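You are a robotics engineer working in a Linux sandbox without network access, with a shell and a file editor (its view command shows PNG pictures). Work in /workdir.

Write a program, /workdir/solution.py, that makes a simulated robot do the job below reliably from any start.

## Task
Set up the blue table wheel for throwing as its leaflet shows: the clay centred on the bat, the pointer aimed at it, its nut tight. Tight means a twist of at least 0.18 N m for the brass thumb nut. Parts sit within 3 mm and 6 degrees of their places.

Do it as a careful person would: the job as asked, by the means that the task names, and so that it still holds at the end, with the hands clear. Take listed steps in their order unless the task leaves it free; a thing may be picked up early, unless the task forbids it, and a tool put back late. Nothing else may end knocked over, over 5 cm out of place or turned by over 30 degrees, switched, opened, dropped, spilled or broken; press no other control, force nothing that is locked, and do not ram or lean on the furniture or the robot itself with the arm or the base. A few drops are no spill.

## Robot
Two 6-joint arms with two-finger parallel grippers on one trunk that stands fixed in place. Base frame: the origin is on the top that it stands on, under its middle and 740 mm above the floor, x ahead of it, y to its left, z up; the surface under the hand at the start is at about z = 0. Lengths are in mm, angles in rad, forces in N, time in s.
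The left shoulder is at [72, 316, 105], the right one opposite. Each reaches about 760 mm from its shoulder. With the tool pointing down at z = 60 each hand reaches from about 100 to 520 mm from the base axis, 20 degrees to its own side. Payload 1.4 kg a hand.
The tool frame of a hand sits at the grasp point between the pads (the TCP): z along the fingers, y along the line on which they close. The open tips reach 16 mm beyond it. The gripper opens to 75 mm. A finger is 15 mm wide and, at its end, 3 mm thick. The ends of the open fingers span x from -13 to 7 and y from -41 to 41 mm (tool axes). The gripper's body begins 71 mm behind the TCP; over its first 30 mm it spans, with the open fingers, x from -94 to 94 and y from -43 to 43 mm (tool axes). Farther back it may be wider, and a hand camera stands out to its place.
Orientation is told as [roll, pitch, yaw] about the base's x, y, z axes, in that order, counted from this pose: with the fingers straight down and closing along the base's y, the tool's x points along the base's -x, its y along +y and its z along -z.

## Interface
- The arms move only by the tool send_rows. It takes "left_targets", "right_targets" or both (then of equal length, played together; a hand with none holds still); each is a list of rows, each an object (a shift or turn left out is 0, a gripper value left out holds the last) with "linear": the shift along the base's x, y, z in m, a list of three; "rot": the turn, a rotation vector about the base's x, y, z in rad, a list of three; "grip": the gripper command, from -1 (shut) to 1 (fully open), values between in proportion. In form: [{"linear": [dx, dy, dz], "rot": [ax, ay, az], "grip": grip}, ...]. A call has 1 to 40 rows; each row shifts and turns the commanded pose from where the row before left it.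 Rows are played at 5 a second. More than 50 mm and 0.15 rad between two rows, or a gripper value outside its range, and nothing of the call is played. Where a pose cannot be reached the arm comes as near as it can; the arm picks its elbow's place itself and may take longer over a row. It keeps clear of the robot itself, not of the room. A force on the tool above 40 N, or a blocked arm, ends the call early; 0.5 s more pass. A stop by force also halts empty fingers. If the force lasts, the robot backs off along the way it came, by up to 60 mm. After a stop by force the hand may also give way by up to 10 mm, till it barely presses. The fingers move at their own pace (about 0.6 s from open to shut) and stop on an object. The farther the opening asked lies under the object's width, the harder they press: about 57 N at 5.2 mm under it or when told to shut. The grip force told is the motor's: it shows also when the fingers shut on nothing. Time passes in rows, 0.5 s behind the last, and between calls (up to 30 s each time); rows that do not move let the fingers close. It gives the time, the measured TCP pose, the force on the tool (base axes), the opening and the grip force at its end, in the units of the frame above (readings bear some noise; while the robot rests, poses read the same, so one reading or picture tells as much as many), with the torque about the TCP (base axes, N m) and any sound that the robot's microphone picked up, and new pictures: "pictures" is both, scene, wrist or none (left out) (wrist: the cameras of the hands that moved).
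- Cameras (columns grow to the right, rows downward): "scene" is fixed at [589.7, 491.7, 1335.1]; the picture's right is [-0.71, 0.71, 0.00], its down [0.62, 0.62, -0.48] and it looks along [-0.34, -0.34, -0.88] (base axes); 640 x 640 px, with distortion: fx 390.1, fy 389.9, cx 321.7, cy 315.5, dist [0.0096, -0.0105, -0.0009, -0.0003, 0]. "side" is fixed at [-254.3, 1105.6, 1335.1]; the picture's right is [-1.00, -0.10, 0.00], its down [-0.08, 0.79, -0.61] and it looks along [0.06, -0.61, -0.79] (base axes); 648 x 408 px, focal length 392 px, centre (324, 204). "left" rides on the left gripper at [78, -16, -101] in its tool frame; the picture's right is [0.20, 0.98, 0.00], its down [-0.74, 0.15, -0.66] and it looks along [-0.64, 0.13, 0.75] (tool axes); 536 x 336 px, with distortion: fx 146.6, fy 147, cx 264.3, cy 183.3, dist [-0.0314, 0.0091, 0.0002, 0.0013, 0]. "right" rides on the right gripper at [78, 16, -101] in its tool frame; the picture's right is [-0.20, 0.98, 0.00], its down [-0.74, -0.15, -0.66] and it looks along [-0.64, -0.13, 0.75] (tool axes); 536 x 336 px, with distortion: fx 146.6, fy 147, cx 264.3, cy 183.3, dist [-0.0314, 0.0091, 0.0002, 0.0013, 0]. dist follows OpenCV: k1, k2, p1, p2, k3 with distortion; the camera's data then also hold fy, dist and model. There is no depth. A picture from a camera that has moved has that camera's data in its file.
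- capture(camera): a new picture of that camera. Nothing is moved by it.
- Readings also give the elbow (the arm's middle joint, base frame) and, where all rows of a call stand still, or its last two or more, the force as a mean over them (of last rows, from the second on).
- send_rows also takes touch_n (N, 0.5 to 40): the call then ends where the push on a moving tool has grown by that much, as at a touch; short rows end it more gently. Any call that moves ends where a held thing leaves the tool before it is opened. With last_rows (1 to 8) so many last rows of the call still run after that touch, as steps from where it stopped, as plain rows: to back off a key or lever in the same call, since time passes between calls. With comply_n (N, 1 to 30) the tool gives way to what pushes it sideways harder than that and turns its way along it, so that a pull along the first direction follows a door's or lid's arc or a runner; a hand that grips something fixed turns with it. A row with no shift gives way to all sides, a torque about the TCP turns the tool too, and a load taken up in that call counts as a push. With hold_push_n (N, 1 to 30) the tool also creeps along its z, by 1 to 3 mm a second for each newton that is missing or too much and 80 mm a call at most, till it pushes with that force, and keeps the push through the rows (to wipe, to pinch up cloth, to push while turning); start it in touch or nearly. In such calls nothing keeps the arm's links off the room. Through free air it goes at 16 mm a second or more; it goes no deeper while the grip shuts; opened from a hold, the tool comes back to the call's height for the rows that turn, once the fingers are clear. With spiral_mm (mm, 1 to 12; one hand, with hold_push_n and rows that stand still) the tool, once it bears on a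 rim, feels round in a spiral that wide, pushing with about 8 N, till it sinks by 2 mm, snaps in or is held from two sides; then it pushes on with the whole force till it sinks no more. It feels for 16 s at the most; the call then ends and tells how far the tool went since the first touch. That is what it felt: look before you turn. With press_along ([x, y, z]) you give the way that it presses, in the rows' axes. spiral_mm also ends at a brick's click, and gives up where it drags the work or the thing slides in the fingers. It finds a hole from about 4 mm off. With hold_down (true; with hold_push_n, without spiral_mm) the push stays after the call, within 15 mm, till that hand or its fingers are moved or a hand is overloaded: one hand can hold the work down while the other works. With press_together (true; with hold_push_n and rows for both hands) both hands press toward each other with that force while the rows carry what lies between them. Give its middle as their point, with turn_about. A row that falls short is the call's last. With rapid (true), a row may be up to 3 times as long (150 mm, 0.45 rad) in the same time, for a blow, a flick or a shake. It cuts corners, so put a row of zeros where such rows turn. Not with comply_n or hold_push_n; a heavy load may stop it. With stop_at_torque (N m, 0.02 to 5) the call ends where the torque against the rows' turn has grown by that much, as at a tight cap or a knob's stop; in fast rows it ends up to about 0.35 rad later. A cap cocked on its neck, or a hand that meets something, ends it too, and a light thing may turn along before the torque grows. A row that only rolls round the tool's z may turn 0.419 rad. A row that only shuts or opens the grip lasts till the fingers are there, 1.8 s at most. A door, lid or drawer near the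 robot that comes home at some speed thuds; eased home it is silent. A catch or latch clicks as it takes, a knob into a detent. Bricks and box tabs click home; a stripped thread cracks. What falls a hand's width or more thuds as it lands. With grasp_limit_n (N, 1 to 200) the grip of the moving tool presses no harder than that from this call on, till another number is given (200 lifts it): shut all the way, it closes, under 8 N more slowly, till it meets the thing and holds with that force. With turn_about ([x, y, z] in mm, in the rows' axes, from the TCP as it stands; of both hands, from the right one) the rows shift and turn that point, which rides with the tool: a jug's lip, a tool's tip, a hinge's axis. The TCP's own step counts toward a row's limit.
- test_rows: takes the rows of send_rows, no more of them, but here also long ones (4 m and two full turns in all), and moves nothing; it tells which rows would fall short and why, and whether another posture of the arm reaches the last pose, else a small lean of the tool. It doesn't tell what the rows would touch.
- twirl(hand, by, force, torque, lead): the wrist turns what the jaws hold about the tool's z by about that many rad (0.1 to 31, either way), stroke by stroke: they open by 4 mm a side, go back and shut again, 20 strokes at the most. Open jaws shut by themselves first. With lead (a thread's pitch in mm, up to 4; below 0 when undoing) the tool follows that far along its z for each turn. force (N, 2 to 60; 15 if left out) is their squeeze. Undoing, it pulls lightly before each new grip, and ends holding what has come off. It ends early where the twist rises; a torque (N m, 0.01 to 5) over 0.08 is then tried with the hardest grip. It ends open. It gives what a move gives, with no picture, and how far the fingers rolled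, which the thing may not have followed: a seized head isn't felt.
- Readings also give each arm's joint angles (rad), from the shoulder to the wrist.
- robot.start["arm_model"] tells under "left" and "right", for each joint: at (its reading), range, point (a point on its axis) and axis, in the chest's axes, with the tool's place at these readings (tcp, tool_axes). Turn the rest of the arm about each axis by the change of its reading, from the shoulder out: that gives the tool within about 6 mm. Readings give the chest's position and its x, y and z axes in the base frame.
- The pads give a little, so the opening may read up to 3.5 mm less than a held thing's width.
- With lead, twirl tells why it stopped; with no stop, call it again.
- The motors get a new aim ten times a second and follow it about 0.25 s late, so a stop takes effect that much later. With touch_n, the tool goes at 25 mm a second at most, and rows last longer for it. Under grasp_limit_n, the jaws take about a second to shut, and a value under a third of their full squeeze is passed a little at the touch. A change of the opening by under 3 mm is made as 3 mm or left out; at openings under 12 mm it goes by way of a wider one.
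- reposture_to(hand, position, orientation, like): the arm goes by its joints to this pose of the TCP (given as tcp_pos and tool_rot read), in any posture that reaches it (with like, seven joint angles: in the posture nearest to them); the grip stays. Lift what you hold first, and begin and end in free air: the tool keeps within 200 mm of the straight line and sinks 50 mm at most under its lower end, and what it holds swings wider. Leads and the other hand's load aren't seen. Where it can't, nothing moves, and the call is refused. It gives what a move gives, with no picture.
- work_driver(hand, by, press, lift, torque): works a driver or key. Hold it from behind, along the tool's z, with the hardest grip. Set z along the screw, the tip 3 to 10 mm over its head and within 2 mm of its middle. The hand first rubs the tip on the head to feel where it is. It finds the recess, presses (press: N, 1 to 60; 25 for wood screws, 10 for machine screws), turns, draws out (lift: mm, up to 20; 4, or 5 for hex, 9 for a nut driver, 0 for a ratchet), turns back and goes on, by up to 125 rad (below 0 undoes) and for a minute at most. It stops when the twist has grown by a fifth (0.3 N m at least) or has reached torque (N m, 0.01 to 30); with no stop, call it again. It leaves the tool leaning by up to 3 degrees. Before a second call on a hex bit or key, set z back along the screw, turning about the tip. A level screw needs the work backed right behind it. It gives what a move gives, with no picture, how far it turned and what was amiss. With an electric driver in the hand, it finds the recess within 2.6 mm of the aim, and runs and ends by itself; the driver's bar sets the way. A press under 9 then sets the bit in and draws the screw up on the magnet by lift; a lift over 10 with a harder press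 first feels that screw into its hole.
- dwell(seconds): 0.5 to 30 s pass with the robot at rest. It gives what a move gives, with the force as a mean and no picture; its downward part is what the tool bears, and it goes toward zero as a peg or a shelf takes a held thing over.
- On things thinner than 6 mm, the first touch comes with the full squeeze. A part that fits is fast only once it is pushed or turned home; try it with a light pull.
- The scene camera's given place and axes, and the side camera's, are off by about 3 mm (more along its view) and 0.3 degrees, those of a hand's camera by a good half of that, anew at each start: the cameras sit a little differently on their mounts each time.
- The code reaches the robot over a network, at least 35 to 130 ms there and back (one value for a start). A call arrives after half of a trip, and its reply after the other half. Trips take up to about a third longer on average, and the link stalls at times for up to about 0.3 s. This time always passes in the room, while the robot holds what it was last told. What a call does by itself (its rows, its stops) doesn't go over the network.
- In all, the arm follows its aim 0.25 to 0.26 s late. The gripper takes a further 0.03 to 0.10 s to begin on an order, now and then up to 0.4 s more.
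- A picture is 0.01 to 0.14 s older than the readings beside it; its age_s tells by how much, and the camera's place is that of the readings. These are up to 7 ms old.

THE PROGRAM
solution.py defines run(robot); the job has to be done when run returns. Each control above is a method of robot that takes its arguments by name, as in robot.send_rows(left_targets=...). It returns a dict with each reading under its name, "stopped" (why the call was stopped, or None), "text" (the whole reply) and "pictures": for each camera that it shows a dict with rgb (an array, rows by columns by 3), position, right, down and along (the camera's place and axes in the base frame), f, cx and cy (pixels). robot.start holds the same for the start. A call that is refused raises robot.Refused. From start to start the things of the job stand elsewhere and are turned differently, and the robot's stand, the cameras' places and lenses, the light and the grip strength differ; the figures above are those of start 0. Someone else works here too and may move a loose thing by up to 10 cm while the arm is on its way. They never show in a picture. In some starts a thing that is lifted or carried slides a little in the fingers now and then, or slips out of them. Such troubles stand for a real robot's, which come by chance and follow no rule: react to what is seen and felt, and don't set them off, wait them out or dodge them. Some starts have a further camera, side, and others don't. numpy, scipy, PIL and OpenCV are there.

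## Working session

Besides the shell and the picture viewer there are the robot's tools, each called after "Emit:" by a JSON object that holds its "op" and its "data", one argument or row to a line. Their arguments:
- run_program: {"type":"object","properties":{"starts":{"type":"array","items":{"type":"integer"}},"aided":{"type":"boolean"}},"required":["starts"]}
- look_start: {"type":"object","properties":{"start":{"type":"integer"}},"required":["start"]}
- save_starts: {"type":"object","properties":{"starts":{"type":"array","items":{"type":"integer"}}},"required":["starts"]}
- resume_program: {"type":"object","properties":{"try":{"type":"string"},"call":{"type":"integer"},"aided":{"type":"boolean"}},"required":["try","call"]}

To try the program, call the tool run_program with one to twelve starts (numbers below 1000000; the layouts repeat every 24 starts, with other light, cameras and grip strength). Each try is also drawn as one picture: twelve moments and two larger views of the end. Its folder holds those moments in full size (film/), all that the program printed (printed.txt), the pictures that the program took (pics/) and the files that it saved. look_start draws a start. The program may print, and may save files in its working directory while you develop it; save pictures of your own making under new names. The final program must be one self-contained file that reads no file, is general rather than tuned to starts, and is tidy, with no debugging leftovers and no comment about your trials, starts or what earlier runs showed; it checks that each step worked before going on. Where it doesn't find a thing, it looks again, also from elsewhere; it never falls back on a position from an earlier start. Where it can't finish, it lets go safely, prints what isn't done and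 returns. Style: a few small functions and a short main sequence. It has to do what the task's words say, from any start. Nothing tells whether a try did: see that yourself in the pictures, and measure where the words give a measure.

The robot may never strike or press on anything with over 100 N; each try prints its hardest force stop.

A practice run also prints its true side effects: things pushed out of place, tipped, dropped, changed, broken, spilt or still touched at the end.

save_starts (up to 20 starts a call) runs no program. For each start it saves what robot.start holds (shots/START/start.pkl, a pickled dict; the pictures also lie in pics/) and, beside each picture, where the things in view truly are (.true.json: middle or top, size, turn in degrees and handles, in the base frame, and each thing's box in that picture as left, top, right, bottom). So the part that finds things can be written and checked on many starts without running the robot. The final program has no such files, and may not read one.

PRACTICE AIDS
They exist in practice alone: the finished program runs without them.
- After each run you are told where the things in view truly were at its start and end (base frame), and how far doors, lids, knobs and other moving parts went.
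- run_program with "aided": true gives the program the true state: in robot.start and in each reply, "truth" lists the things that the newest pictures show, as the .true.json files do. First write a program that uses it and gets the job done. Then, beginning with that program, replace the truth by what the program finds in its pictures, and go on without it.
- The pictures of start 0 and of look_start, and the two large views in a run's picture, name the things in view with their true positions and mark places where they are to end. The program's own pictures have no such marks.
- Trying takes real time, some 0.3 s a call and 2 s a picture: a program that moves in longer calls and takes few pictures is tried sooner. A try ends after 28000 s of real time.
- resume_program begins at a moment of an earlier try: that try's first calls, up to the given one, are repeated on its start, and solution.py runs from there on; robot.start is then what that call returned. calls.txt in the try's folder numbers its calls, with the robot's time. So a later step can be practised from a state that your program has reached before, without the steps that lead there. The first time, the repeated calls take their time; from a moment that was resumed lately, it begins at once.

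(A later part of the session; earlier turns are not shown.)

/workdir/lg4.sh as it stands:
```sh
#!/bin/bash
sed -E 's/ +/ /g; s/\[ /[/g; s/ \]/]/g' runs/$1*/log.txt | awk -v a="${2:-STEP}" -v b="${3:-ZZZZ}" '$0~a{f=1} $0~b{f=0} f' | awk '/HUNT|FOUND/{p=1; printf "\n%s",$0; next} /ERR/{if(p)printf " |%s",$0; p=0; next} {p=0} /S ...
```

```bash
cd /workdir && cat src/80_handling.py
```

```text
# ------------------------------------------------------------------- handling

HOME = 2.3  # a part that is this near the bottom of its seat is in
SEATED = np.array([0.7, 0.7, 0.3, 0.02, 0.02, 0.03])
# How far short of its seat and aside a part lands, try by try. As it presses, the soft wrist slides it ahead.
LANDINGS = [(0, 0), (0, 0), (2.7, 0), (2.7, -1), (0, 0), (3.5, 1.2), (3.5, -2), (0, 0), (2, 0), (2.7, 2.2)]
# Where the hands look from: the side, the arm's heading in degrees and how far it leans out.
OVERVIEWS = [[('left', 30, 0), ('left', 0, 0.5), ('left', -5, 0), ('left', -50, 0), ('right', 45, 0), ('right', 10, 0.1)],
             [('right', -10, 0), ('right', 25, 0.5), ('right', -25, 0), ('left', -28, 0), ('left', 30, 0.5), ('left', 50, 0)]]


def grasped(hold, part):
    """The pads have centred the part and lined it up with themselves."""
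    arm = hold.arm
    part.attach(arm)
    part.T = part.T @ hold.grasp.askew @ inv(hold.grasp.tool)
    part.loosen([0.3, 2, 0.3, 0.1, 0.01, 0.05], arm.pose)
    part.settle(arm.pose @ inv(hold.grasp.tool), [9, 0.3, 9, 0.015, 1, 0.015], arm.pose, arm)
    arm.hold, arm.payload = hold, (place(part.local, part.shape.middle), KINDS[part.name].mass)


def may_slide(hold, part, sink=1.5, turn=0.005):
    """A held part may sink in the fingers and droop round the line between them."""
    pads = place(part.pose, hold.grasp.point)
    lever = norm((place(part.pose, part.shape.middle) - pads)[:2])
    part.loosen([0.1, 0.1, sink, 0.002, 0.002, 0.002], pose(pads))
    part.loosen([0, 0, 0, 0, turn + lever / 1500, 0], pose(pads - hold.arm.pose[:3, 3]) @ hold.arm.pose)


def park(arm):
    T = arm.lookout(-25 * arm.chain.sign)[6]
    if norm(offset(arm.pose, T)[:3]) > 30:
        arm.travel(T)


def overview(cell, places):
    """Pictures of the whole top from above."""
    views = []
    for side, azimuth, out in places:
        arm = cell.arms[side == 'right']
        if arm.other.q[0] > 0.3 or arm.other.q[1] > 0.3:
            park(arm.other)
        with contextlib.suppress(Failed):
            arm.travel(arm.lookout(azimuth, out)[6], 75)
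        views.append(arm.snapshot())
    return views


def survey(cell):
    """Looks over the whole top, and once more from other places if a part is still missing."""
    for places in OVERVIEWS:
        cell.seek(overview(cell, places))
        if not cell.missing:
            return
    raise Failed('not found: ' + ', '.join(part.name for part in cell.missing))


def visit(cell, arms, points, distances, worth, obstacles=()):
    """Takes a hand to where its camera sees these points well; gives the arm, or None if there is no such place."""
    solids, ways = cell.solids() + list(obstacles), []
    for arm, distance, heading, tilt in itertools.product(arms, distances, turns(24), (5, 25, 40, 55, 70, 85)):
        T = tool(points.mean(0), heading, tilt * DEG) @ pose((-40, 0, -distance))
        ease, eye = arm.ease(T, 75, solids), (T @ arm.camera.local)[:3, 3]
        if ease > 0.2:
            seen = unhidden(eye, points, [thing for thing in cell.things if not thing.held]).mean()
            ways.append((min(ease, 0.7) + 2 * seen - distance / 300 + worth(eye), arm, T))
    for _, arm, T in sorted(ways, key=lambda way: -way[0])[:12:3]:
        with contextlib.suppress(Failed):
            if not arm.other.held:
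                park(arm.other)
            arm.travel(T, 75)
            log('   watch', arm.side, round(_, 2), show(T))
            return arm


def ring(point, radius):
    return point + rod(radius, 0, 0, sides=8)


def loose_round(cell, point):
    return [thing for thing in cell.things if thing.name not in ('', 'wheel') and not thing.parent
            and norm(place(thing.pose, thing.shape.middle) - point) < 100 + thing.shape.radius]


def look_round(cell, point, radius, distance, views, count):
    """Adds pictures of a place, each taken from another side."""
    points = ring(point, radius)
    points[:, 2] = cell.ground(points).clip(0, 130) + 8
    for _ in range(count):
        sights = [unit(view.camera.pose[:3, 3] - points.mean(0)) for view in views]
        arm = visit(cell, cell.arms, points, [distance], lambda eye: min(
            [3 * norm(unit(eye - points.mean(0)) - sight) for sight in sights] + [2]) + unit(eye - points.mean(0))[2])
        if arm:
            views.append(arm.snapshot(*loose_round(cell, point)))
            views[-1].blank_known()


def weigh(part, views, T, sigma, parent):
    """Puts the part at T and corrects it by the pictures; gives how much of its edges is found, and how much is in sight."""
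    part.put(T, 1e-3 * np.ones(6), parent)
    part.loosen(sigma, pose(place(part.pose, part.shape.middle)))
    for view in views[::-1]:
        view.observe(part, not parent)
    matches = [view.match(part, False) for view in views]
    return sum(match.support for match in matches), sum(match.support / (match.fit + 0.01) + 1 for match in matches)


def suspects(cell, part, views, point, reach, seats):
    """Where the part may be: how much likelier that is than a leaning pose, then the pose, its sigma and its parent."""
    for base, seat in seats:
        if norm((place(base.pose @ seat, part.shape.middle) - point)[:2]) < 2.5 * reach:
            yield 0.15, (seat, SEATED, base)
    for T, lie in cell.hunt(part, lies_of(part.name), views, point, reach)[:5]:
        yield 0.06, (cell.levelled(part, T, lie), [3, 3, 0.4, 0.004, 0.004, 0.1], None)
        yield 0.0, (T, [3, 3, 3, 0.06, 0.06, 0.1], None)


def best_pose(cell, part, views, point, reach, seats):
    """Puts the part at the pose about a point that the pictures bear out best; gives the share of its edges that fits."""
    belief, best = cell.belief, (0, 0, None)
    mean, cov = belief.mean, belief.cov
    for bonus, where in list(suspects(cell, part, views, point, reach, seats)):
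        belief.mean, belief.cov = mean.copy(), cov.copy()
        found, shown = weigh(part, views, *where)
        log('      try', bonus, show(part.pose), round(found), round(found / shown, 2), cell.bears(part, part.pose, 5))
        if found > 0.7 * shown or cell.bears(part, part.pose, 5):
            best = max(best, (found + (bonus - SEEN) * shown, found / shown, where), key=lambda b: b[0])
    belief.mean, belief.cov = mean, cov
    if best[2]:
        weigh(part, views, *best[2])
    return best[1]


def likely_places(cell, part, last):
    """Where the thing was last, then where its colour shows, then farther off; each with how widely to search."""
    yield from [(last, 50), (last, 110)]
    for places in OVERVIEWS * (part.name in LOOKS):
        yield from [(place(T, part.shape.middle) * [1, 1, 0], 25) for T, _ in guesses(overview(cell, places), part.name)]
    yield from [(last + 180 * way, 90) for way in (Y, -Y, -X, X)]


def find_again(cell, part, seats=()):
    """Looks for a thing that is not where it was, and makes sure of it from near."""
    away = [thing for thing in cell.things if part in (thing, thing.parent)]
    cell.things[:] = [thing for thing in cell.things if thing not in away]
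    last = place(part.pose, part.shape.middle) * [1, 1, 0]
    for thing in loose_round(cell, last):
        thing.loosen([3, 3, 0, 0, 0, 0.04], thing.pose)
    for point, reach in likely_places(cell, part, last):
        views, before = [], (cell.belief.mean.copy(), cell.belief.cov.copy())
        look_round(cell, point, reach, 100 + 1.5 * reach, views, 3)
        if views and best_pose(cell, part, views, point, reach, seats) > SEEN:
            point = place(part.pose, part.shape.middle) * [1, 1, 0]
            look_round(cell, point, part.shape.radius / 2, 50 + part.shape.radius, views, 2)
            if best_pose(cell, part, views, point, 8, seats) > FOUND:
                cell.things += away
                part.faint = norm(point - last) < 8
                return
        cell.belief.mean, cell.belief.cov = before
    raise Failed(f'the {part.name} is lost')


def release(hold, part):
    hold.arm.payload = NO_LOAD
    hold.arm.grip(hold.opening)
    hold.arm.move(backed_off(hold.arm.pose, part.name), pace=10)


def close_in(hold, part, share):
    """Takes the open fingers down to the part, but for a share of the way."""
    arm = hold.arm
    for _ in range(2):
        T = part.pose @ hold.grasp.askew
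        goal = between(T, backed_off(T, part.name), share)
        arm.reach(goal, 1.5 if share else 0.7, pace=6, touch_n=10)
        if norm(offset(arm.pose, goal)[:3]) < 4:
            return
    arm.balked.append(T)
    release(hold, part)
    raise Lost(part, 'cannot be reached so')


def take(hold, part):
    """Picks the part up and draws it clear of where it lay."""
    arm, kind = hold.arm, KINDS[part.name]
    rack = [part.parent] if part.parent in arm.cell.named('rack') else []
    park(arm.other)
    arm.travel(backed_off(part.pose @ hold.grasp.askew, part.name), hold.opening)
    part.loosen(TURNED * (not rack), pose(part.pose[:3, 3]))
    for share in (1, 0.55, 0):
        fits = arm.look(*rack, part)
        if share and max(fits[body] + 0.2 * body.faint for body in (*rack, part)) < THERE:
            raise Lost((*rack, part)[0], 'is not where it was')
        close_in(hold, part, share)
    arm.look(part)
    arm.grip(0, grasp_limit_n=kind.force)
    if abs(arm.opening - hold.grasp.width) > 6 or arm.opening < 2:
        release(hold, part)
        raise Lost(part, 'was missed by the fingers')
    grasped(hold, part)
    arm.move(lifted(arm.pose, kind.sink + 6), pace=6)
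    arm.move(lifted(arm.pose, 15))
    may_slide(hold, part)
    arm.look(part)


class Placing:
    """A held part on its way to a seat on a base; without a base the seat is on the top."""

    def __init__(self, hold, part, base, seat):
        self.hold, self.arm, self.part, self.base, self.seat = hold, hold.arm, part, base, seat
        self.rim, self.watcher, self.lead = KINDS[part.name].sink if base else 0, None, np.zeros(3)

    def over(self, height):
        return lifted(self.base.pose @ self.seat if self.base else self.seat, height)

    @property
    def miss(self):
        return offset(self.over(0), self.part.pose)

    def tool(self, height):
        return pose(self.lead) @ self.over(height) @ inv(self.part.local)

    def look(self):
        both = self.part, *[self.base] * bool(self.base)
        fit = self.arm.look(*both)[self.part]
        if self.watcher:
            self.watcher.look(*both[::-1])
        return fit

    def bumped(self, turn):
        """Looks after a touch, which may rock a loose base and turn a round part in the fingers."""
        if self.base and self.base.parent:
            self.base.loosen([0.2, 0.2, 0, 0.02, 0.02, 0.01], self.base.pose)
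        if self.part.held and KINDS[self.part.name].symmetry > 4:
            may_slide(self.hold, self.part, 0.2, turn)
        return self.look()

    def arrive(self):
        self.arm.travel(self.tool(self.rim + 16))
        may_slide(self.hold, self.part)
        if self.base and self.part.name in ('ball', 'post', 'pointer', 'nut'):
            self.watch()

    def watch(self):
        """One camera tells distance poorly, so the free hand comes to look from the side."""
        point, chain, cell = self.over(self.rim + 3)[:3, 3], self.arm.chain, self.arm.cell
        taken = [self.arm.bulk(chain.frames(chain.joints(self.tool(height))[0])) for height in (0, self.rim + 16)]
        sight = unit((point - self.arm.camera.pose[:3, 3]) * [1, 1, 0])
        self.watcher = visit(cell, [self.arm.other], ring(point, 8), (100, 140, 190),
                             lambda eye: -abs(unit((point - eye) * [1, 1, 0]) @ sight), taken)
        if self.watcher:
            self.watcher.look(*cell.named('wheel'))

    def hover(self):
        for height in (10, 4):
            self.look()
            if self.arm.posture(self.tool(self.rim))[1] < -0.03:
                raise Failed(f'the {self.part.name} has turned too far in the fingers')
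            self.arm.reach(self.tool(self.rim + height), 0.2 + height / 8, pace=5, touch_n=15)
        self.bumped(0)

    def touch_down(self, depth=4, force=5):
        self.arm.move(self.tool(-depth), pace=2, touch_n=force)
        self.bumped(0.02)
        log('   left', self.miss[:3])

    def feel(self):
        self.arm.send([self.arm.reading] * 3, hold_push_n=8, spiral_mm=3, press_along=[0, 0, -1])
        self.bumped(0.06)
        log('   left after spiral', self.miss[:3])

    def is_under(self, height, within=5):
        return self.miss[2] < height and norm(self.miss[:2]) < within

    def lower(self):
        """Goes down from touch to touch and feels round where the part bears on a ledge; tells whether it got in."""
        ledge = self.rim
        for force in (5, 7, 9, 11):
            self.touch_down(force=force + 2 * self.lead.any())
            if not self.is_under(max(ledge - 1.5, HOME)) and self.is_under(np.inf, 2) and not self.lead.any():
                self.feel()
            self.lead = np.zeros(3)
            if self.is_under(HOME) or not self.is_under(ledge - 1.5):
                break
            ledge = self.miss[2]
            self.arm.move(self.tool(ledge + 1))
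        return self.is_under(max(HOME, 0.4 * self.rim))

    def insert(self):
        ahead = unit((self.arm.pose[:3, 3] - self.arm.frames[3][:3, 3]) * [1, 1, 0])
        for attempt, (short, aside) in enumerate(LANDINGS[2:] if self.part.name == 'post' else LANDINGS[:-2]):
            if attempt and not self.watcher:
                self.watch()
            self.lead = aside * np.cross(Z, ahead) - short * ahead
            self.hover()
            if self.lower():
                return
            self.arm.move(lifted(self.arm.pose, self.rim + 12 - self.miss[2]), pace=4)
            if attempt % 2:
                self.part.loosen(*self.part.slack)
                self.part.loosen(TURNED, self.part.pose)
            self.bumped(0.01)
        raise Failed(f'the {self.part.name} does not go into its place')

    def true_up(self):
        """Turns a base that was pushed round within its play back, by the part that sits on it."""
        base = self.base
        turn = offset(base.parent.pose @ base.T @ self.seat, self.part.pose)[5]
        log('   TRUE', turn / DEG)
        if abs(turn) > 1.4 * DEG:
            self.arm.swing(base.pose[:3, 3], -1.2 * np.clip(turn, -0.05, 0.05), touch_n=10)
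            base.put(base.T, SEATED / 2, base.parent)
            self.look()

    def stand(self):
        for _ in range(3):
            self.hover()
            self.touch_down(0.5, 3)
            if not self.base or norm(self.miss[:2]) < 0.9:
                break
            self.lead = self.lead - self.miss[:3] * [0.7, 0.7, 0]

    def let_go(self):
        part, fall = self.part, max(self.miss[2] - HOME, 0)
        log('   SEAT', self.miss * [1, 1, 1, 57, 57, 57])
        part.attach(self.base)
        release(self.hold, part)
        part.put(self.seat, SEATED + ([0, 0, fall / 2, 0, 0, 0] if self.rim else [0.8, 0.8, 0.2, 0, 0, 0]), self.base)
        fit = self.bumped(0)
        log('   FREE', self.miss * [1, 1, 1, 57, 57, 57])
        if fit < SEEN:
            raise Lost(part, 'is not where it was put')


def carry(planner, hold, base, seats):
    """Brings the held part to over that one of the seats at which the arm is most at ease."""
    ways = [Placing(hold, planner.part, base, T) for seat in seats for T in like(seat, planner.part.name)]
    placing = max(ways, key=lambda way: planner.ease(hold, way.tool(drop_at(way.seat)), way.rim))
    placing.arrive()
    return placing


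def set_down(planner, hold, spots):
    placing = carry(planner, hold, None, spots)
    placing.stand()
    placing.let_go()


def fetch(cell, part, base, seat):
    """Brings a part to just over its seat, if need be by way of a free spot."""
    for _ in range(5):
        planner = Planner(cell, part)
        merit, hold, spot = planner.plan(part.pose, like(base.pose @ seat, part.name))
        if hold is None:
            break
        log('PLAN', part.name, hold.arm.side, round(merit, 2), spot is not None, show(hold.grasp.tool))
        take(hold, part)
        if spot is None:
            return carry(planner, hold, base, [seat])
        set_down(planner, hold, [spot])
    raise Failed(f'neither hand can take the {part.name} to its place')


def put_away(arm):
    """Puts down what the hand holds, at a free spot if it can."""
    for part in arm.held:
        planner, hold = Planner(arm.cell, part), arm.hold._replace(grasp=arm.hold.grasp._replace(tool=inv(part.local)))
        spots = [spot for spot in planner.spots(*planner.kind.waits) if planner.bring([hold], spot)]
        with contextlib.suppress(Failed):
            set_down(planner, hold, spots or list(planner.spots(hold.grasp.lie)) or [part.pose])
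    for part in arm.held:
        local = part.local
        part.attach(None)
        arm.move(lifted(arm.pose, -part.pose[2, 3]), pace=4, touch_n=5)
        part.put(arm.pose @ local, SURPRISE)
        release(arm.hold, part)


def sits(part, base, seat, within):
    """Whether the part is on its seat; one that fell into it rides on the base from then on."""
    seat = min(like(seat, part.name), key=lambda T: apart(base.pose @ T, part.pose))
    miss = offset(base.pose @ seat, part.pose)
    proud = place(part.pose, part.shape.points)[:, 2].max() - place(base.pose @ seat, part.shape.points)[:, 2].max()
    if norm(miss[:2]) > within or miss[2] > 3 or proud > 5 or norm(miss[3:]) > 0.2:
        log('NOTE off its seat' if norm(miss[:3]) < 30 else '   away', miss * [1, 1, 1, 57, 57, 57], round(proud, 1))
        return False
    if part.parent is not base:
        part.put(seat, SEATED, base)
    return True


def install(cell, part, base, seat):
    """Puts a part on its seat and sees that it sits there."""
    seats = [(base, seat)] + [(part.parent, part.T)] * bool(part.parent)
    for attempt in range(8):
        try:
            placing = fetch(cell, part, base, seat)
            if placing.rim:
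                placing.insert()
            else:
                placing.stand()
            if part.name == 'bat':
                placing.true_up()
            placing.let_go()
        except Lost as lost:
            log('NOTE', lost)
            if part.held:
                hold = part.parent.hold
                part.attach(None)
                release(hold, part)
            find_again(cell, lost.thing, seats * (lost.thing is part))
        except Failed as trouble:
            log('NOTE', trouble)
            for arm in cell.arms:
                put_away(arm)
            find_again(cell, *((part.parent,) if part.parent in cell.named('rack') else (part, seats)))
        if sits(part, base, seat, 5 if KINDS[part.name].sink else 1.3 + attempt / 7):
            return
    raise Failed(f'the {part.name} does not stay in its place')
```

```bash
cd /workdir && cat src/85_nut.py src/90_main.py xdrop.py devhook.py build.py
```

```text
# -------------------------------------------------------------------- the nut

NUT_OPENING = 40
NUT_SEAT = 125.5  # over the post's foot; its thread takes 6 mm higher
POST_PLAY = 4.7 * DEG
TIGHT = 0.33      # N m as read, which leaves 0.18 N m beyond the joints' friction


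def on_nut(nut, heading, tilt):
    return pinch(nut.pose[:3, 3] + 8.5 * Z, heading, tilt, 4.5)


def stroke_room(cell, nut):
    """The arm and tilt with which the nut can be turned farthest in one grip, and the headings to go through."""
    solids, runs = cell.solids([nut]), []
    for arm, tilt in itertools.product(cell.arms, np.arange(35, 56, 5) * DEG):
        def easy(heading):
            return min(arm.ease(lifted(on_nut(nut, heading, tilt), h), NUT_OPENING, solids) for h in (2, -6)) > 0.6
        runs += [(arm, tilt, list(run)[:21]) for good, run in itertools.groupby(np.arange(120, -121, -5) * DEG, easy) if good]
    return max(runs, key=lambda run: len(run[2]) - 12 * run[1])


def wring(arm, centre, angle):
    """Turns on in small steps; tells whether the twist came up to a tight one."""
    start = arm.pose
    while offset(start, arm.pose)[5] > angle + 4 * DEG:
        arm.swing(centre, -5 * DEG)
        arm.send([arm.reading] * 2)
        log('   twist', arm.twist)
        if arm.twist > TIGHT:
            return True
    return False


def tighten(cell, nut, post):
    """Screws the nut down stroke by stroke, then wrings it tight."""
    arm, tilt, headings = stroke_room(cell, nut)
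    angle, snug = headings[-1] - headings[0], False
    park(arm.other)
    arm.travel(lifted(on_nut(nut, headings[0], tilt), 25), NUT_OPENING)
    arm.look(nut, post)
    arm.reach(lifted(on_nut(nut, headings[0], tilt), 15))
    for _ in range(int(12 * 2 * np.pi / -angle)):
        nut.loosen([0.1, 0.1, 0.4, 0.003, 0.003, 0], nut.pose)
        post.loosen([0.1, 0.1, 0.1, 0.005, 0.005, 0.02], post.pose)
        arm.look(nut, post)
        log('   NUT', nut.local[2, 3].round(1), snug)
        arm.reach(on_nut(nut, headings[0], tilt), 1.0)
        arm.grip(0, grasp_limit_n=200)
        if arm.opening < 18:
            raise Failed('the fingers missed the nut')
        start, centre = arm.pose, nut.pose[:3, 3]
        tight = snug and wring(arm, centre, angle)
        if not snug:
            snug = bool(arm.swing(centre, angle, 1.5, stop_at_torque=0.2)['stopped'])
        elif not tight:
            snug = False
        arm.grip(NUT_OPENING)
        if tight:
            arm.move(lifted(arm.pose, 25))
            if nut.local[2, 3] > NUT_SEAT + 2:
                raise Failed('the nut jams above the pointer')
            return
        arm.swing(centre, -offset(start, arm.pose)[5])
    raise Failed('the nut does not come tight')


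class Gauge:
    """A hand over the fastened pointer. Pointer and post each have play, and the nut drags both round."""

    def __init__(self, cell, pointer, seat):
        self.pointer, self.post, self.wheel, self.seat = pointer, pointer.parent, pointer.parent.parent, seat
        planner = Planner(cell, pointer)
        holds = [hold._replace(opening=42) for hold in planner.holds(UPRIGHT) if hold.grasp.point[0] > 50 and hold.merit > 0.2]
        holds = planner.sift(holds, [self.wheel.pose @ seat], 0)
        if not holds:
            raise Failed('neither hand can reach the pointer')
        self.hold, self.arm = holds[0], holds[0].arm
        park(self.arm.other)
        self.arm.travel(lifted(self.tool, 25), self.hold.opening)

    @property
    def tool(self):
        return self.wheel.pose @ self.seat @ self.hold.grasp.tool

    def sight(self):
        """How far the pointer is seen to be from its place, and by what angle it misses the clay."""
        self.post.put(self.post.T, [0.3, 0.3, 0.1, 0.01, 0.01, 0.06], self.wheel)
        self.pointer.put(self.pointer.T, [0.3, 0.3, 0.1, 0.003, 0.003, 0.06], self.post)
        fit = self.arm.look(self.wheel, self.pointer, self.post)[self.pointer]
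        miss = offset(self.wheel.pose @ self.seat, self.pointer.pose)
        log('   AIM', round(fit, 2), miss * [1, 1, 1, 57, 57, 57])
        return (norm(miss[:2]), miss[5]) if fit > THERE else (np.nan, np.nan)

    @contextlib.contextmanager
    def pinched(self, force):
        self.arm.reach(self.tool, pace=6, touch_n=10)
        self.arm.grip(0, grasp_limit_n=force)
        yield
        self.arm.grip(self.hold.opening)
        self.arm.move(lifted(self.arm.pose, 25))

    def square(self):
        """Turns a pointer that sits askew on the post back against the post's stop; tells whether it had to."""
        if not self.sight()[1] < -POST_PLAY - 2.5 * DEG:
            return False
        with self.pinched(200):
            for _ in range(8):
                self.arm.swing(self.post.pose[:3, 3], 2.5 * DEG)
                if not self.sight()[1] < POST_PLAY - DEG:
                    break
        return True

    def aim(self):
        """A pinch turns the pointer to the clay, and a short pull stands a leaning post up."""
        for attempt in range(6):
            lean, angle = self.sight()
            if abs(angle) < (1.6 + attempt / 5) * DEG and lean < 1.5 + attempt / 4:
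                return
            with self.pinched(15):
                if lean > 1.5:
                    rim = self.pointer.pose @ pose(-80 * Z)
                    self.arm.move(rim @ spin(-(lean + 3) / 80, Y) @ inv(rim) @ self.arm.pose, pace=2)
        raise Failed('the pointer does not aim at the clay')


def fasten(cell, nut, pointer, seat):
    tighten(cell, nut, pointer.parent)
    if Gauge(cell, pointer, seat).square():
        tighten(cell, nut, pointer.parent)


# --------------------------------------------------------------------- the job

def clay_seat(bat, wheel):
    """The bat has some play on its pins: halfway between its middle and the wheel's axis."""
    return pose(place(inv(bat.pose) @ wheel.pose, bat.pose[2, 3] * Z) * [0.5, 0.5, 0] + 9 * Z)


def leaflet(cell):
    """The steps in their order, each with its name."""
    (wheel,), (head,), (bat,), (ball,), (post,), (pointer,), (nut,) = map(
        cell.named, ('wheel', 'head', 'bat', 'ball', 'post', 'pointer', 'nut'))
    pans, pins = sorted(cell.named('pan'), key=lambda pan: pan.pose[1, 3]), cell.named('pin')
    aimed = lifted(SOCKET, DECK + 110.3) @ spin(np.pi / 2)
    return {
        'first pan half': lambda: install(cell, pans[0], wheel, lifted(spin(np.pi / 2), DECK)),
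        'second pan half': lambda: install(cell, pans[1], wheel, lifted(spin(-np.pi / 2), DECK)),
        'head': lambda: install(cell, head, wheel, pose(94.3 * Z)),
        'first pin': lambda: install(cell, pins[0], head, pose((0, 58.1, 20))),
        'second pin': lambda: install(cell, pins[1], head, pose((0, -58.1, 20))),
        'bat': lambda: install(cell, bat, head, pose(20 * Z)),
        'clay': lambda: install(cell, ball, bat, clay_seat(bat, wheel)),
        'post': lambda: install(cell, post, wheel, lifted(SOCKET, DECK)),
        'pointer': lambda: install(cell, pointer, post, inv(post.T) @ aimed),
        'nut': lambda: install(cell, nut, post, pose((NUT_SEAT + 6) * Z)),
        'tightening the nut': lambda: fasten(cell, nut, pointer, aimed),
        'aiming the pointer': lambda: Gauge(cell, pointer, aimed).aim(),
    }


def wake(cell):
    """Lifts the hands straight up from between the things that they start over."""
    for arm in cell.arms:
        out = unit((arm.pose[:3, 3] - arm.chain.links[0]) * [1, 1, 0])
        arm.move(shifted(arm.pose, np.r_[(230 - arm.pose[2, 3]) * Z + 10 * out, 0.45 * np.cross(out, Z)]), pace=12)


def stand_back(cell):
    """Puts down what is still held and takes both hands clear."""
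    for arm in sorted(cell.arms, key=lambda arm: (bool(arm.held), -arm.pose[2, 3])):
        with contextlib.suppress(Failed, cell.robot.Refused):
            put_away(arm)
            arm.grip(arm.opening + 6)
            park(arm)


def run(robot):
    cell, steps = Cell(robot), {'all of it': None}
    try:
        wake(cell)
        survey(cell)
        steps = leaflet(cell)
        for name in list(steps):
            log('STEP', name)
            steps[name]()
            del steps[name]
    except (Failed, robot.Refused) as trouble:
        log('FAILED', trouble)
        print(f'Stopped: {trouble}. Not done: {", ".join(steps)}.')
    stand_back(cell)
DROP=dict(left=None,done={}); _send=Arm.send; _grasped=grasped; DICE=np.random.default_rng(START+1000)
def grasped(hold,part):
    _grasped(hold,part); DROP['left']=None
    if DROP['done'].get(part,0)<1: DROP['left']=int(DICE.integers(3,22)); DROP['done'][part]=DROP['done'].get(part,0)+1
def send(self,readings,opening=None,**o):
    if self.held and DROP['left'] is not None and 'pictures' not in o:
        j=DROP['left']
        if j<len(readings):
            rows=rows_along([self.reading,*(list(readings)+[readings[-1]]*3)[:j+3]],None); rows[j]['grip']=grip_for(self.opening+16); DROP['left']=None
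            r=self.call('send_rows',**{self.side+'_targets':rows}); log('NOTE DROP',self.held[0].name,self.pose[:3,3].round())
            raise Lost(self.held[0],'slipped out of the fingers')
        DROP['left']-=len(readings)
    return _send(self,readings,opening,**o)
Arm.send=send
def go(robot):
    cell=Cell(robot); wake(cell); survey(cell); steps=leaflet(cell)
    for name in list(steps)[:10]:
        log('STEP',name)
        try: steps[name]()
        except Failed as e:
            log('FAILED',e); print('FAILED',name,e); stand_back(cell)
            if name in('head','bat','post'): break
    stand_back(cell)
exec(open('/workdir/devlib.py').read())
LOGF=open('log.txt','w',buffering=1); REC=[]; os.makedirs('ov',exist_ok=True)
def log(*a): print(*a,file=LOGF)
START=int(os.getcwd().split('start')[-1].split('_')[0]) if 'start' in os.getcwd() else -1
_call=Arm.call
def call(self,control,**o):
    before=self.reading; r=_call(self,control,**o); k=len(REC)
    pics={s:{**p,'rgb':cv2.imencode('.png',p['rgb'])[1]} for s,p in (r.get('pictures') or {}).items() if s in('left','right')}
    REC.append((control,o,{**r,'pictures':pics})); h=self.side
    if 'pictures' not in o:
        rows=o.get(h+'_targets',[]); want=sum((np.array(x['linear'])*1000 for x in rows),np.zeros(3))
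        extra=[x for x in r['text'].split('\n') if x and not x.startswith(('left_','right_','time:','chest','head pan','stops so far')) and 'allow a turn' not in x]
        log(f"{k} t{r['time']} {h[0]} n{len(rows)}",{a:b for a,b in o.items() if 'targets' not in a} or '','at',self.pose[:3,3].round(1),'want',want.round(1),'lag',(self.reading[:3,3]-before[:3,3]-want).round(1),'F',self.force,'M',r[h+'_wrist_torque'],'w',self.opening,r[h+'_finger_force'],r['stopped'] or '',extra or '')
    return r
Arm.call=call
_look=Arm.look; _match=View.match; SNAP={}; MAH={}
def match(self,body,thorough):
    m=_match(self,body,thorough); A=body.motion_against(self.camera); C=A@body.belief.cov@A.T
    g=m.pull+m.information@m.move; MAH[body]=np.sqrt(max(0,g@np.linalg.pinv(m.information+m.information@C@m.information,1e-12)@g)); return m
View.match=match
def look(self,*wanted,view=None):
    view=view or self.view(); k=len(REC)-1; SNAP[k]=snapshot(self,wanted); before=self.pose; was={b:b.local for b in self.cell.things}; fit=_look(self,*wanted,view=view)
    def mv(b):
        d=offset(was[b],b.local); return f'({d[:3].round(1)}{norm(d[3:])/DEG:.1f})' if norm(d[:3])>.8 or norm(d[3:])>.02 else ''
    log(f'   look{k} {self.side[0]}',(offset(before,self.pose)*[1,1,1,57.3,57.3,57.3]).round(1),' '.join(f"{b.name[:4].upper() if b in wanted else b.name[:4]}{'*' if b.parent is self else ''}:{f:.2f}{f'!{MAH[b]:.0f}' if MAH[b]>4.5 and f>SEEN else ''}{mv(b)}" for b,f in fit.items() if f>0 or b in wanted))
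    truth_log(self,wanted)
    cv2.imwrite(f'ov/{k:03d}.jpg',overlay(view,[b for b in fit if fit[b]>0],2,fit),[1,88]); return fit
Arm.look=look
def truth_log(arm,wanted):
    tr=REC[-1][2].get('truth'); W=arm.cell.named('wheel')
    if not tr or not W or not wanted: return
    e=[f'{b.name} {truth_error(b,W[0],tr,START)}' for b in wanted if b.name in CENTRE]
    log('      ERR',*e)
def dump(): pickle.dump((REC,SNAP),open('rec.pkl','wb'))
_init=Cell.__init__
def init(self,robot):
    _init(self,robot); REC.append(('start',{},{**robot.start,'pictures':{s:{**p,'rgb':cv2.imencode('.png',p['rgb'])[1]} for s,p in robot.start['pictures'].items() if s in('left','right')}}))
Cell.__init__=init
go=run
def run(robot):
    try: go(robot)
    except Failed as e: log('FAILED',e); print('FAILED',e)
    finally: dump()
def resumed(robot,run,k):
    cell,arm,view,wanted=restore(run,k); cell.robot=robot; cell.missing=[]; del REC[1:]
    for a in cell.arms: a.read(robot.start)
    _look(arm,*wanted,view=view); return cell,arm
_find=find_again; _best=best_pose
def best_pose(cell,part,views,point,reach,seats):
    t=time.time(); f=_best(cell,part,views,point,reach,seats); log('   HUNT',part.name,len(views),point.round(),reach,'->',round(f,2),show(part.pose),f'{time.time()-t:.0f}s'); truth_log(cell.arms[0],[part])
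    for v in views[-3:]: cv2.imwrite(f'ov/h{len(REC):03d}_{views.index(v)}.jpg',overlay(v,[part],2),[1,88])
    return f
def find_again(cell,part,seats=()):
    _find(cell,part,seats); log('   FOUND',part.name,show(part.pose)); truth_log(cell.arms[0],[part])
def rehold(arm):
    part=arm.held[0]; g=min(KINDS[part.name].grasps,key=lambda g:apart(g.tool,inv(part.local)))
    arm.hold=Hold(1,arm,g,g.width+2*KINDS[part.name].gap); return arm.hold,part
import glob,sys,re
def source(upto='99'): return ''.join(open(f).read() for f in sorted(glob.glob('/workdir/src/[0-9]*.py')) if f.split('/')[-1][:2]<=upto)
if __name__=='__main__':
    s=source().rstrip()+'\n'
    if not sys.argv[1:]:
        s=s.replace("except Failed as trouble:\n            log('NOTE', trouble)\n","except Failed:\n")
        s=re.sub(r'(?m)^ *log\(.*\n','',s)
    for f in sys.argv[1:]: s+='\n\n'+open(f).read()
    open('/workdir/solution.py','w').write(s); compile(s,'solution.py','exec'); print(len(s.splitlines()),'lines')
```

```bash
cd /workdir && cp -r src src_v6 && python build.py && grep -n "log(" solution.py | head
```

```text
1887 lines
988:    return np.log(cv2.remap(view.image, uv, None, cv2.INTER_LINEAR) + 8) @ TONES.T
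```

Emit:
{"op": "run_program", "data": {
  "starts": [200,201,202,203]
}}

```text
start 200: the program ran to its end; ended at 1034 s after 570 calls; force stops 0; side effects: none; picture: runs/044_start200/film.png
truly, at the start (base frame, mm): splash pan half middle [392.0, 347.0, 20.0], turned 1.0 degrees; splash pan half middle [380.0, 499.0, 20.0], turned 0.0 degrees; aluminium head middle [293.0, -98.0, 10.0], turned -80.0 degrees; small red bat middle [495.0, -104.0, 33.0], turned -90.0 degrees; stiff clay ball middle [205.0, -241.0, 22.0], turned -107.0 degrees; bat pin middle [370.0, -266.0, 29.0], turned -98.0 degrees; bat pin middle [414.0, -272.0, 29.0], turned -98.0 degrees; gauge post middle [464.0, -279.0, 72.0], turned -98.0 degrees; gauge pointer middle [555.0, 346.0, 8.0], turned -95.0 degrees; brass thumb nut middle [537.0, -260.0, 7.0], turned -62.0 degrees; pin rack middle [419.0, -272.0, 15.0], turned -98.0 degrees; blue bar die middle [416.0, -370.0, 5.0], turned -90.0 degrees; red strap die middle [338.0, -370.0, 5.0], turned -90.0 degrees; white piston middle [495.0, -370.0, 19.0], turned -90.0 degrees; banded barrel middle [360.0, -460.0, 37.0], turned -90.0 degrees; table wheel middle [380.0, 130.0, 56.0], turned -90.0 degrees
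truly, at the end (base frame, mm): splash pan half middle [319.0, 129.0, 86.0], turned 90.0 degrees; splash pan half middle [441.0, 131.0, 86.0], turned -90.0 degrees; aluminium head middle [380.0, 130.0, 104.0], turned -90.0 degrees; small red bat middle [380.0, 130.0, 119.0], turned -90.0 degrees; stiff clay ball middle [381.0, 131.0, 145.0], turned -147.0 degrees; bat pin middle [380.0, 73.0, 113.0], turned -75.0 degrees; gauge post middle [481.0, 29.0, 134.0], turned -45.0 degrees; gauge pointer middle [450.0, 62.0, 183.0], turned -47.0 degrees; brass thumb nut middle [480.0, 30.0, 198.0], turned -47.0 degrees; banded barrel middle [360.0, -460.0, 37.0], turned -90.0 degrees; red strap die middle [338.0, -370.0, 5.0], turned -90.0 degrees; die ring middle [265.0, -460.0, 7.0], turned -90.0 degrees; yellow coil die middle [260.0, -370.0, 5.0], turned -90.0 degrees; blue bar die middle [416.0, -370.0, 5.0], turned -90.0 degrees; clay slug middle [475.0, -455.0, 24.0], turned -90.0 degrees; pin rack middle [419.0, -273.0, 15.0], turned -98.0 degrees

start 201: the program ran to its end; ended at 1468 s after 740 calls; force stops 0; side effects: none; picture: runs/044_start201/film.png
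truly, at the start (base frame, mm): splash pan half middle [334.0, 455.0, 20.0], turned 0.0 degrees; splash pan half middle [380.0, 599.0, 20.0], turned 0.0 degrees; aluminium head middle [290.0, -19.0, 10.0], turned -89.0 degrees; small red bat middle [488.0, 1.0, 33.0], turned -95.0 degrees; stiff clay ball middle [186.0, -160.0, 22.0], turned -78.0 degrees; bat pin middle [351.0, -148.0, 29.0], turned -97.0 degrees; bat pin middle [396.0, -154.0, 29.0], turned -97.0 degrees; gauge post middle [445.0, -160.0, 72.0], turned -97.0 degrees; gauge pointer middle [522.0, 447.0, 8.0], turned -85.0 degrees; brass thumb nut middle [630.0, -73.0, 7.0], turned -93.0 degrees; banded barrel middle [360.0, -360.0, 37.0], turned -90.0 degrees; blue bar die middle [416.0, -270.0, 5.0], turned -90.0 degrees; red strap die middle [338.0, -270.0, 5.0], turned -90.0 degrees; clay slug middle [475.0, -355.0, 24.0], turned -90.0 degrees; white piston middle [495.0, -270.0, 19.0], turned -90.0 degrees; pin rack middle [400.0, -154.0, 15.0], turned -97.0 degrees
truly, at the end (base frame, mm): splash pan half middle [319.0, 229.0, 86.0], turned 90.0 degrees; splash pan half middle [441.0, 231.0, 86.0], turned -90.0 degrees; aluminium head middle [380.0, 230.0, 104.0], turned -90.0 degrees; small red bat middle [380.0, 229.0, 119.0], turned -91.0 degrees; stiff clay ball middle [379.0, 230.0, 145.0], turned 8.0 degrees; bat pin middle [380.0, 171.0, 113.0], turned -93.0 degrees; gauge post middle [482.0, 129.0, 134.0], turned -46.0 degrees; gauge pointer middle [450.0, 161.0, 183.0], turned -45.0 degrees; brass thumb nut middle [481.0, 129.0, 198.0], turned -162.0 degrees; banded barrel middle [360.0, -360.0, 37.0], turned -90.0 degrees; die ring middle [265.0, -360.0, 7.0], turned -90.0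 degrees; clay slug middle [475.0, -355.0, 24.0], turned -90.0 degrees; red strap die middle [338.0, -270.0, 5.0], turned -90.0 degrees; table wheel middle [380.0, 230.0, 56.0], turned -90.0 degrees; yellow coil die middle [260.0, -270.0, 5.0], turned -90.0 degrees; blue bar die middle [416.0, -270.0, 5.0], turned -90.0 degrees

start 202: the program ran to its end; ended at 1065 s after 610 calls; force stops 0; side effects: none; picture: runs/044_start202/film.png
truly, at the start (base frame, mm): splash pan half middle [311.0, 441.0, 20.0], turned 4.0 degrees; splash pan half middle [343.0, 593.0, 20.0], turned 3.0 degrees; aluminium head middle [261.0, 6.0, 10.0], turned -90.0 degrees; small red bat middle [486.0, 9.0, 33.0], turned -90.0 degrees; stiff clay ball middle [232.0, -165.0, 22.0], turned -87.0 degrees; bat pin middle [356.0, -148.0, 29.0], turned -103.0 degrees; bat pin middle [400.0, -158.0, 29.0], turned -103.0 degrees; gauge post middle [448.0, -169.0, 72.0], turned -103.0 degrees; gauge pointer middle [487.0, 434.0, 8.0], turned -68.0 degrees; brass thumb nut middle [526.0, -176.0, 7.0], turned -117.0 degrees; banded barrel middle [360.0, -360.0, 37.0], turned -90.0 degrees; blue bar die middle [416.0, -270.0, 5.0], turned -90.0 degrees; red strap die middle [338.0, -270.0, 5.0], turned -90.0 degrees; clay slug middle [475.0, -355.0, 24.0], turned -90.0 degrees; white piston middle [495.0, -270.0, 19.0], turned -90.0 degrees; pin rack middle [405.0, -159.0, 15.0], turned -103.0 degrees
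truly, at the end (base frame, mm): splash pan half middle [318.0, 229.0, 86.0], turned 90.0 degrees; splash pan half middle [440.0, 231.0, 86.0], turned -90.0 degrees; aluminium head middle [381.0, 230.0, 104.0], turned -90.0 degrees; small red bat middle [380.0, 230.0, 119.0], turned -91.0 degrees; stiff clay ball middle [379.0, 230.0, 145.0], turned -23.0 degrees; bat pin middle [380.0, 172.0, 113.0], turned -91.0 degrees; gauge post middle [482.0, 128.0, 134.0], turned -42.0 degrees; gauge pointer middle [450.0, 160.0, 183.0], turned -45.0 degrees; brass thumb nut middle [481.0, 129.0, 198.0], turned -81.0 degrees; banded barrel middle [360.0, -360.0, 37.0], turned -90.0 degrees; die ring middle [265.0, -360.0, 7.0], turned -90.0 degrees; clay slug middle [475.0, -355.0, 24.0], turned -90.0 degrees; red strap die middle [338.0, -270.0, 5.0], turned -90.0 degrees; table wheel middle [380.0, 230.0, 56.0], turned -90.0 degrees; yellow coil die middle [260.0, -270.0, 5.0], turned -90.0 degrees; blue bar die middle [416.0, -270.0, 5.0], turned -90.0 degrees

start 203: the program ran to its end; ended at 1018 s after 594 calls; force stops 0; side effects: none; picture: runs/044_start203/film.png
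truly, at the start (base frame, mm): splash pan half middle [332.0, 439.0, 20.0], turned 2.0 degrees; splash pan half middle [370.0, 592.0, 20.0], turned -5.0 degrees; aluminium head middle [317.0, -14.0, 10.0], turned -89.0 degrees; small red bat middle [494.0, 3.0, 33.0], turned -90.0 degrees; stiff clay ball middle [274.0, -164.0, 22.0], turned -65.0 degrees; bat pin middle [353.0, -145.0, 29.0], turned -99.0 degrees; bat pin middle [398.0, -152.0, 29.0], turned -99.0 degrees; gauge post middle [447.0, -160.0, 72.0], turned -99.0 degrees; gauge pointer middle [509.0, 434.0, 8.0], turned -113.0 degrees; brass thumb nut middle [575.0, -156.0, 7.0], turned -67.0 degrees; banded barrel middle [360.0, -360.0, 37.0], turned -90.0 degrees; blue bar die middle [416.0, -270.0, 5.0], turned -90.0 degrees; red strap die middle [338.0, -270.0, 5.0], turned -90.0 degrees; clay slug middle [475.0, -355.0, 24.0], turned -90.0 degrees; white piston middle [495.0, -270.0, 19.0], turned -90.0 degrees; pin rack middle [403.0, -153.0, 15.0], turned -99.0 degrees
truly, at the end (base frame, mm): splash pan half middle [319.0, 229.0, 86.0], turned 90.0 degrees; splash pan half middle [441.0, 231.0, 86.0], turned -90.0 degrees; aluminium head middle [380.0, 230.0, 104.0], turned -90.0 degrees; small red bat middle [381.0, 230.0, 119.0], turned -90.0 degrees; stiff clay ball middle [382.0, 230.0, 145.0], turned -6.0 degrees; bat pin middle [380.0, 173.0, 113.0], turned -91.0 degrees; gauge post middle [481.0, 129.0, 134.0], turned -46.0 degrees; gauge pointer middle [450.0, 161.0, 183.0], turned -46.0 degrees; brass thumb nut middle [481.0, 130.0, 198.0], turned -133.0 degrees; banded barrel middle [360.0, -360.0, 37.0], turned -90.0 degrees; die ring middle [265.0, -360.0, 7.0], turned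 -90.0 degrees; clay slug middle [475.0, -355.0, 24.0], turned -90.0 degrees; red strap die middle [338.0, -270.0, 5.0], turned -90.0 degrees; table wheel middle [380.0, 230.0, 56.0], turned -90.0 degrees; yellow coil die middle [260.0, -270.0, 5.0], turned -90.0 degrees; blue bar die middle [416.0, -270.0, 5.0], turned -90.0 degrees
```

View /workdir/runs/044_start201/film.png

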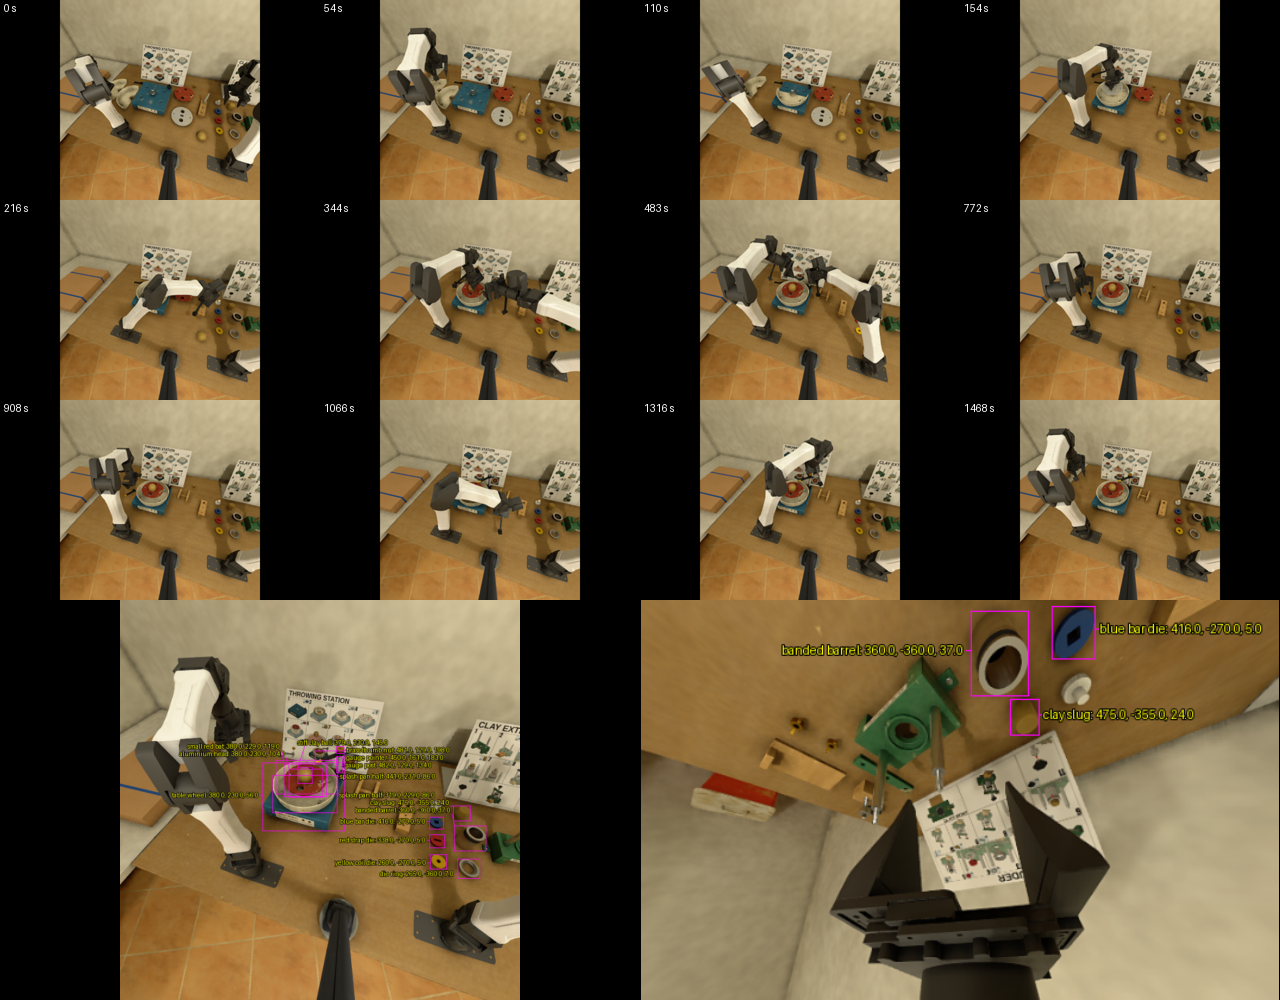

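```bash
cd /workdir; cat runs/044_start20*/printed.txt; ls runs/044_start201; cat lg5.sh; cat lg2.sh; cat devlib.py
```

```text
calls.txt
film
film.png
pics
printed.txt
solution.py
#!/bin/bash
./lg4.sh "$@" | grep -v -E "FOUND" | sed -E 's/(PLAN [a-z]+ [a-z]+ [-0-9.]+ [A-Za-z]+).*/\1/; s/NOTE the ([a-z]+) slipped out of the fingers//' | grep -v '^$' | cut -c1-135
#!/bin/bash
# lg2.sh RUN from-pattern [to-pattern] [width]: full log without the bystanders' fits
sed -E 's/ +/ /g; s/\[ /[/g; s/ \]/]/g' runs/$1*/log.txt | awk -v a="$2" -v b="${3:-ZZZZ}" '$0~a{f=1} $0~b{f=0} f' | grep -v -E "cand|route" | sed -E 's/ (whee|pan|bat|rack|nut|poin|ball|head|pin):[0-9.!]+(\([^)]*\))?//g; s/the force on the tool changed by as much as was asked.*/TOUCH/; s/stopped in row/@/' | cut -c1-${4:-190}
import pickle,json,time,os
np.set_printoptions(precision=2,suppress=True,linewidth=200)
def truth_poses(things):
    out=[]
    for t in things:
        c=np.array(t['centre'],float); y=np.radians(t['yaw']); n=t['name']; z0=t['foot_top_z'][0]
        k={'splash pan half':('pan',0,(0,-61.5),0),'aluminium head':('head',90,(0,0),0),'small red bat':('bat',90,(0,0),0),'stiff clay ball':('ball',0,(0,0),0),'bat pin':('pin',0,(0,0),12),
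           'gauge post':('post',0,(0,0),0),'gauge pointer':('pointer',180,(-44.5,0),0),'brass thumb nut':('nut',0,(0,0),0),'table wheel':('wheel',90,(0,0),0),'pin rack':('rack',90,(0,0),0)}.get(n)
        if k: out.append((k[0],pose((c[0],c[1],z0+k[3]),(y+np.radians(k[1]))*Z)@pose((*k[2],0))))
    return out
def layout_truth(n):
    import glob
    n%=24; seen={}
    for f in sorted(glob.glob(f'/workdir/shots/{n}/pics/*.true.json')):
        for t in json.load(open(f))['things']: seen[t['name'],tuple(t['centre'])]=t
    out=truth_poses(seen.values()); names=[k for k,_ in out]
    if 'wheel' not in names: out.append(('wheel',pose((380,430 if n==15 else 230 if n in(0,1,4,9,10,11,12,14) else 130,0))))
    return sorted(out,key=lambda o:o[0]!='wheel')
def overlay(view,bodies,sc=2,fit=None,colour=(0,255,0)):
    im=cv2.resize((255*(view.image[:,:,::-1]/255)**.7).astype(np.uint8),None,fx=sc,fy=sc,interpolation=cv2.INTER_CUBIC)
    for b in bodies:
        E=view.edges(b,b.pose)
        if len(E):
            for u,v in (view.pixels(place(inv(view.camera.pose)@b.pose,E[:,:3]))+.5)*sc-.5: cv2.circle(im,(int(round(u)),int(round(v))),0 if sc<4 else 1,colour if not fit or fit.get(b,0)>SEEN else (0,0,255),-1)
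    return im
def sd(b,other=None):
    A=b.motion_against(other); C=A@b.belief.cov@A.T; return np.sqrt(np.diag(C))*[1,1,1,57.3,57.3,57.3]
def show(T): return np.r_[T[:3,3],np.degrees(Rotation.from_matrix(T[:3,:3]).as_rotvec())].round(1)
def snapshot(arm,wanted):
    c=arm.cell; nodes=c.arms+c.things
    return dict(mean=c.belief.mean.copy(),cov=c.belief.cov.astype(np.float64),side=arm.side,idx=[(a.index,a.camera.index) for a in c.arms],payload=[a.payload for a in c.arms],wanted=[c.things.index(w) for w in wanted],
        things=[(b.name,[k for k,v in ALLSH().items() if v is b.shape][0],b.T.copy(),b.index,nodes.index(b.parent) if b.parent else None) for b in c.things])
def decode(r): return {**r,'pictures':{s:{**p,'rgb':cv2.imdecode(p['rgb'],1)} for s,p in r['pictures'].items()}}
_RUNS={}
def restore(run,k):
    import glob
    if run not in _RUNS: _RUNS[run]=pickle.load(open(glob.glob(f'/workdir/runs/{run}*')[0]+'/rec.pkl','rb'))
    REC,SNAP=_RUNS[run]; S=SNAP[k]
    class R: start=decode(REC[0][2])
    c=Cell(R); r=decode(REC[k][2])
    for a,p in zip(c.arms,S['payload']): a.payload=p; a.read(r)
    for a,(i,j) in zip(c.arms,S.get('idx') or [(np.arange(o,o+30),np.arange(o+30,o+36)) for o in (0,36)]): a.index,a.camera.index=i,j
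    c.things.clear()
    for n,sh,T,i,p in S['things']: b=Body(c.belief,T,(),None,ALLSH()[sh],n); b.index=i; c.things.append(b)
    for b,(n,sh,T,i,p) in zip(c.things,S['things']): b.parent=None if p is None else (c.arms+c.things)[p]
    c.belief.mean,c.belief.cov=S['mean'].copy(),S['cov'].copy(); arm=[a for a in c.arms if a.side==S['side']][0]
    return c,arm,arm.view(r['pictures'][arm.side]),[c.things[i] for i in S['wanted']]
def ALLSH(): return {**SHAPES,'BENCH':BENCH,'TRUNK':TRUNK,'REST':REST}

CENTRE={'post':('gauge post',(0,0,68)),'pin':('bat pin',(0,0,-1)),'head':('aluminium head',(0,0,10)),'bat':('small red bat',(0,0,4.5)),'ball':('stiff clay ball',(0,0,22.1)),'nut':('brass thumb nut',(0,0,7.1)),'pointer':('gauge pointer',(44.5,0,7.4)),'pan':('splash pan half',(0,61.5,20)),'rack':('pin rack',(0,0,15))}
def truth_error(b,wheel,tr,start):
    n=start%24; Wt=pose((380,430 if n==15 else 230 if n in(0,1,4,9,10,11,12,14) else 130,0)); name,c=CENTRE[b.name]; T=Wt@inv(wheel.pose)@b.pose; p=place(T,np.array(c,float))
    c=[t for t in tr if t['name']==name]
    if not c: return None
    t=min(c,key=lambda t:norm(p-t['centre'])); return np.r_[p-t['centre'],np.degrees(np.arccos(min(1,T[2,2]))),t['tilt']].round(1)
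```

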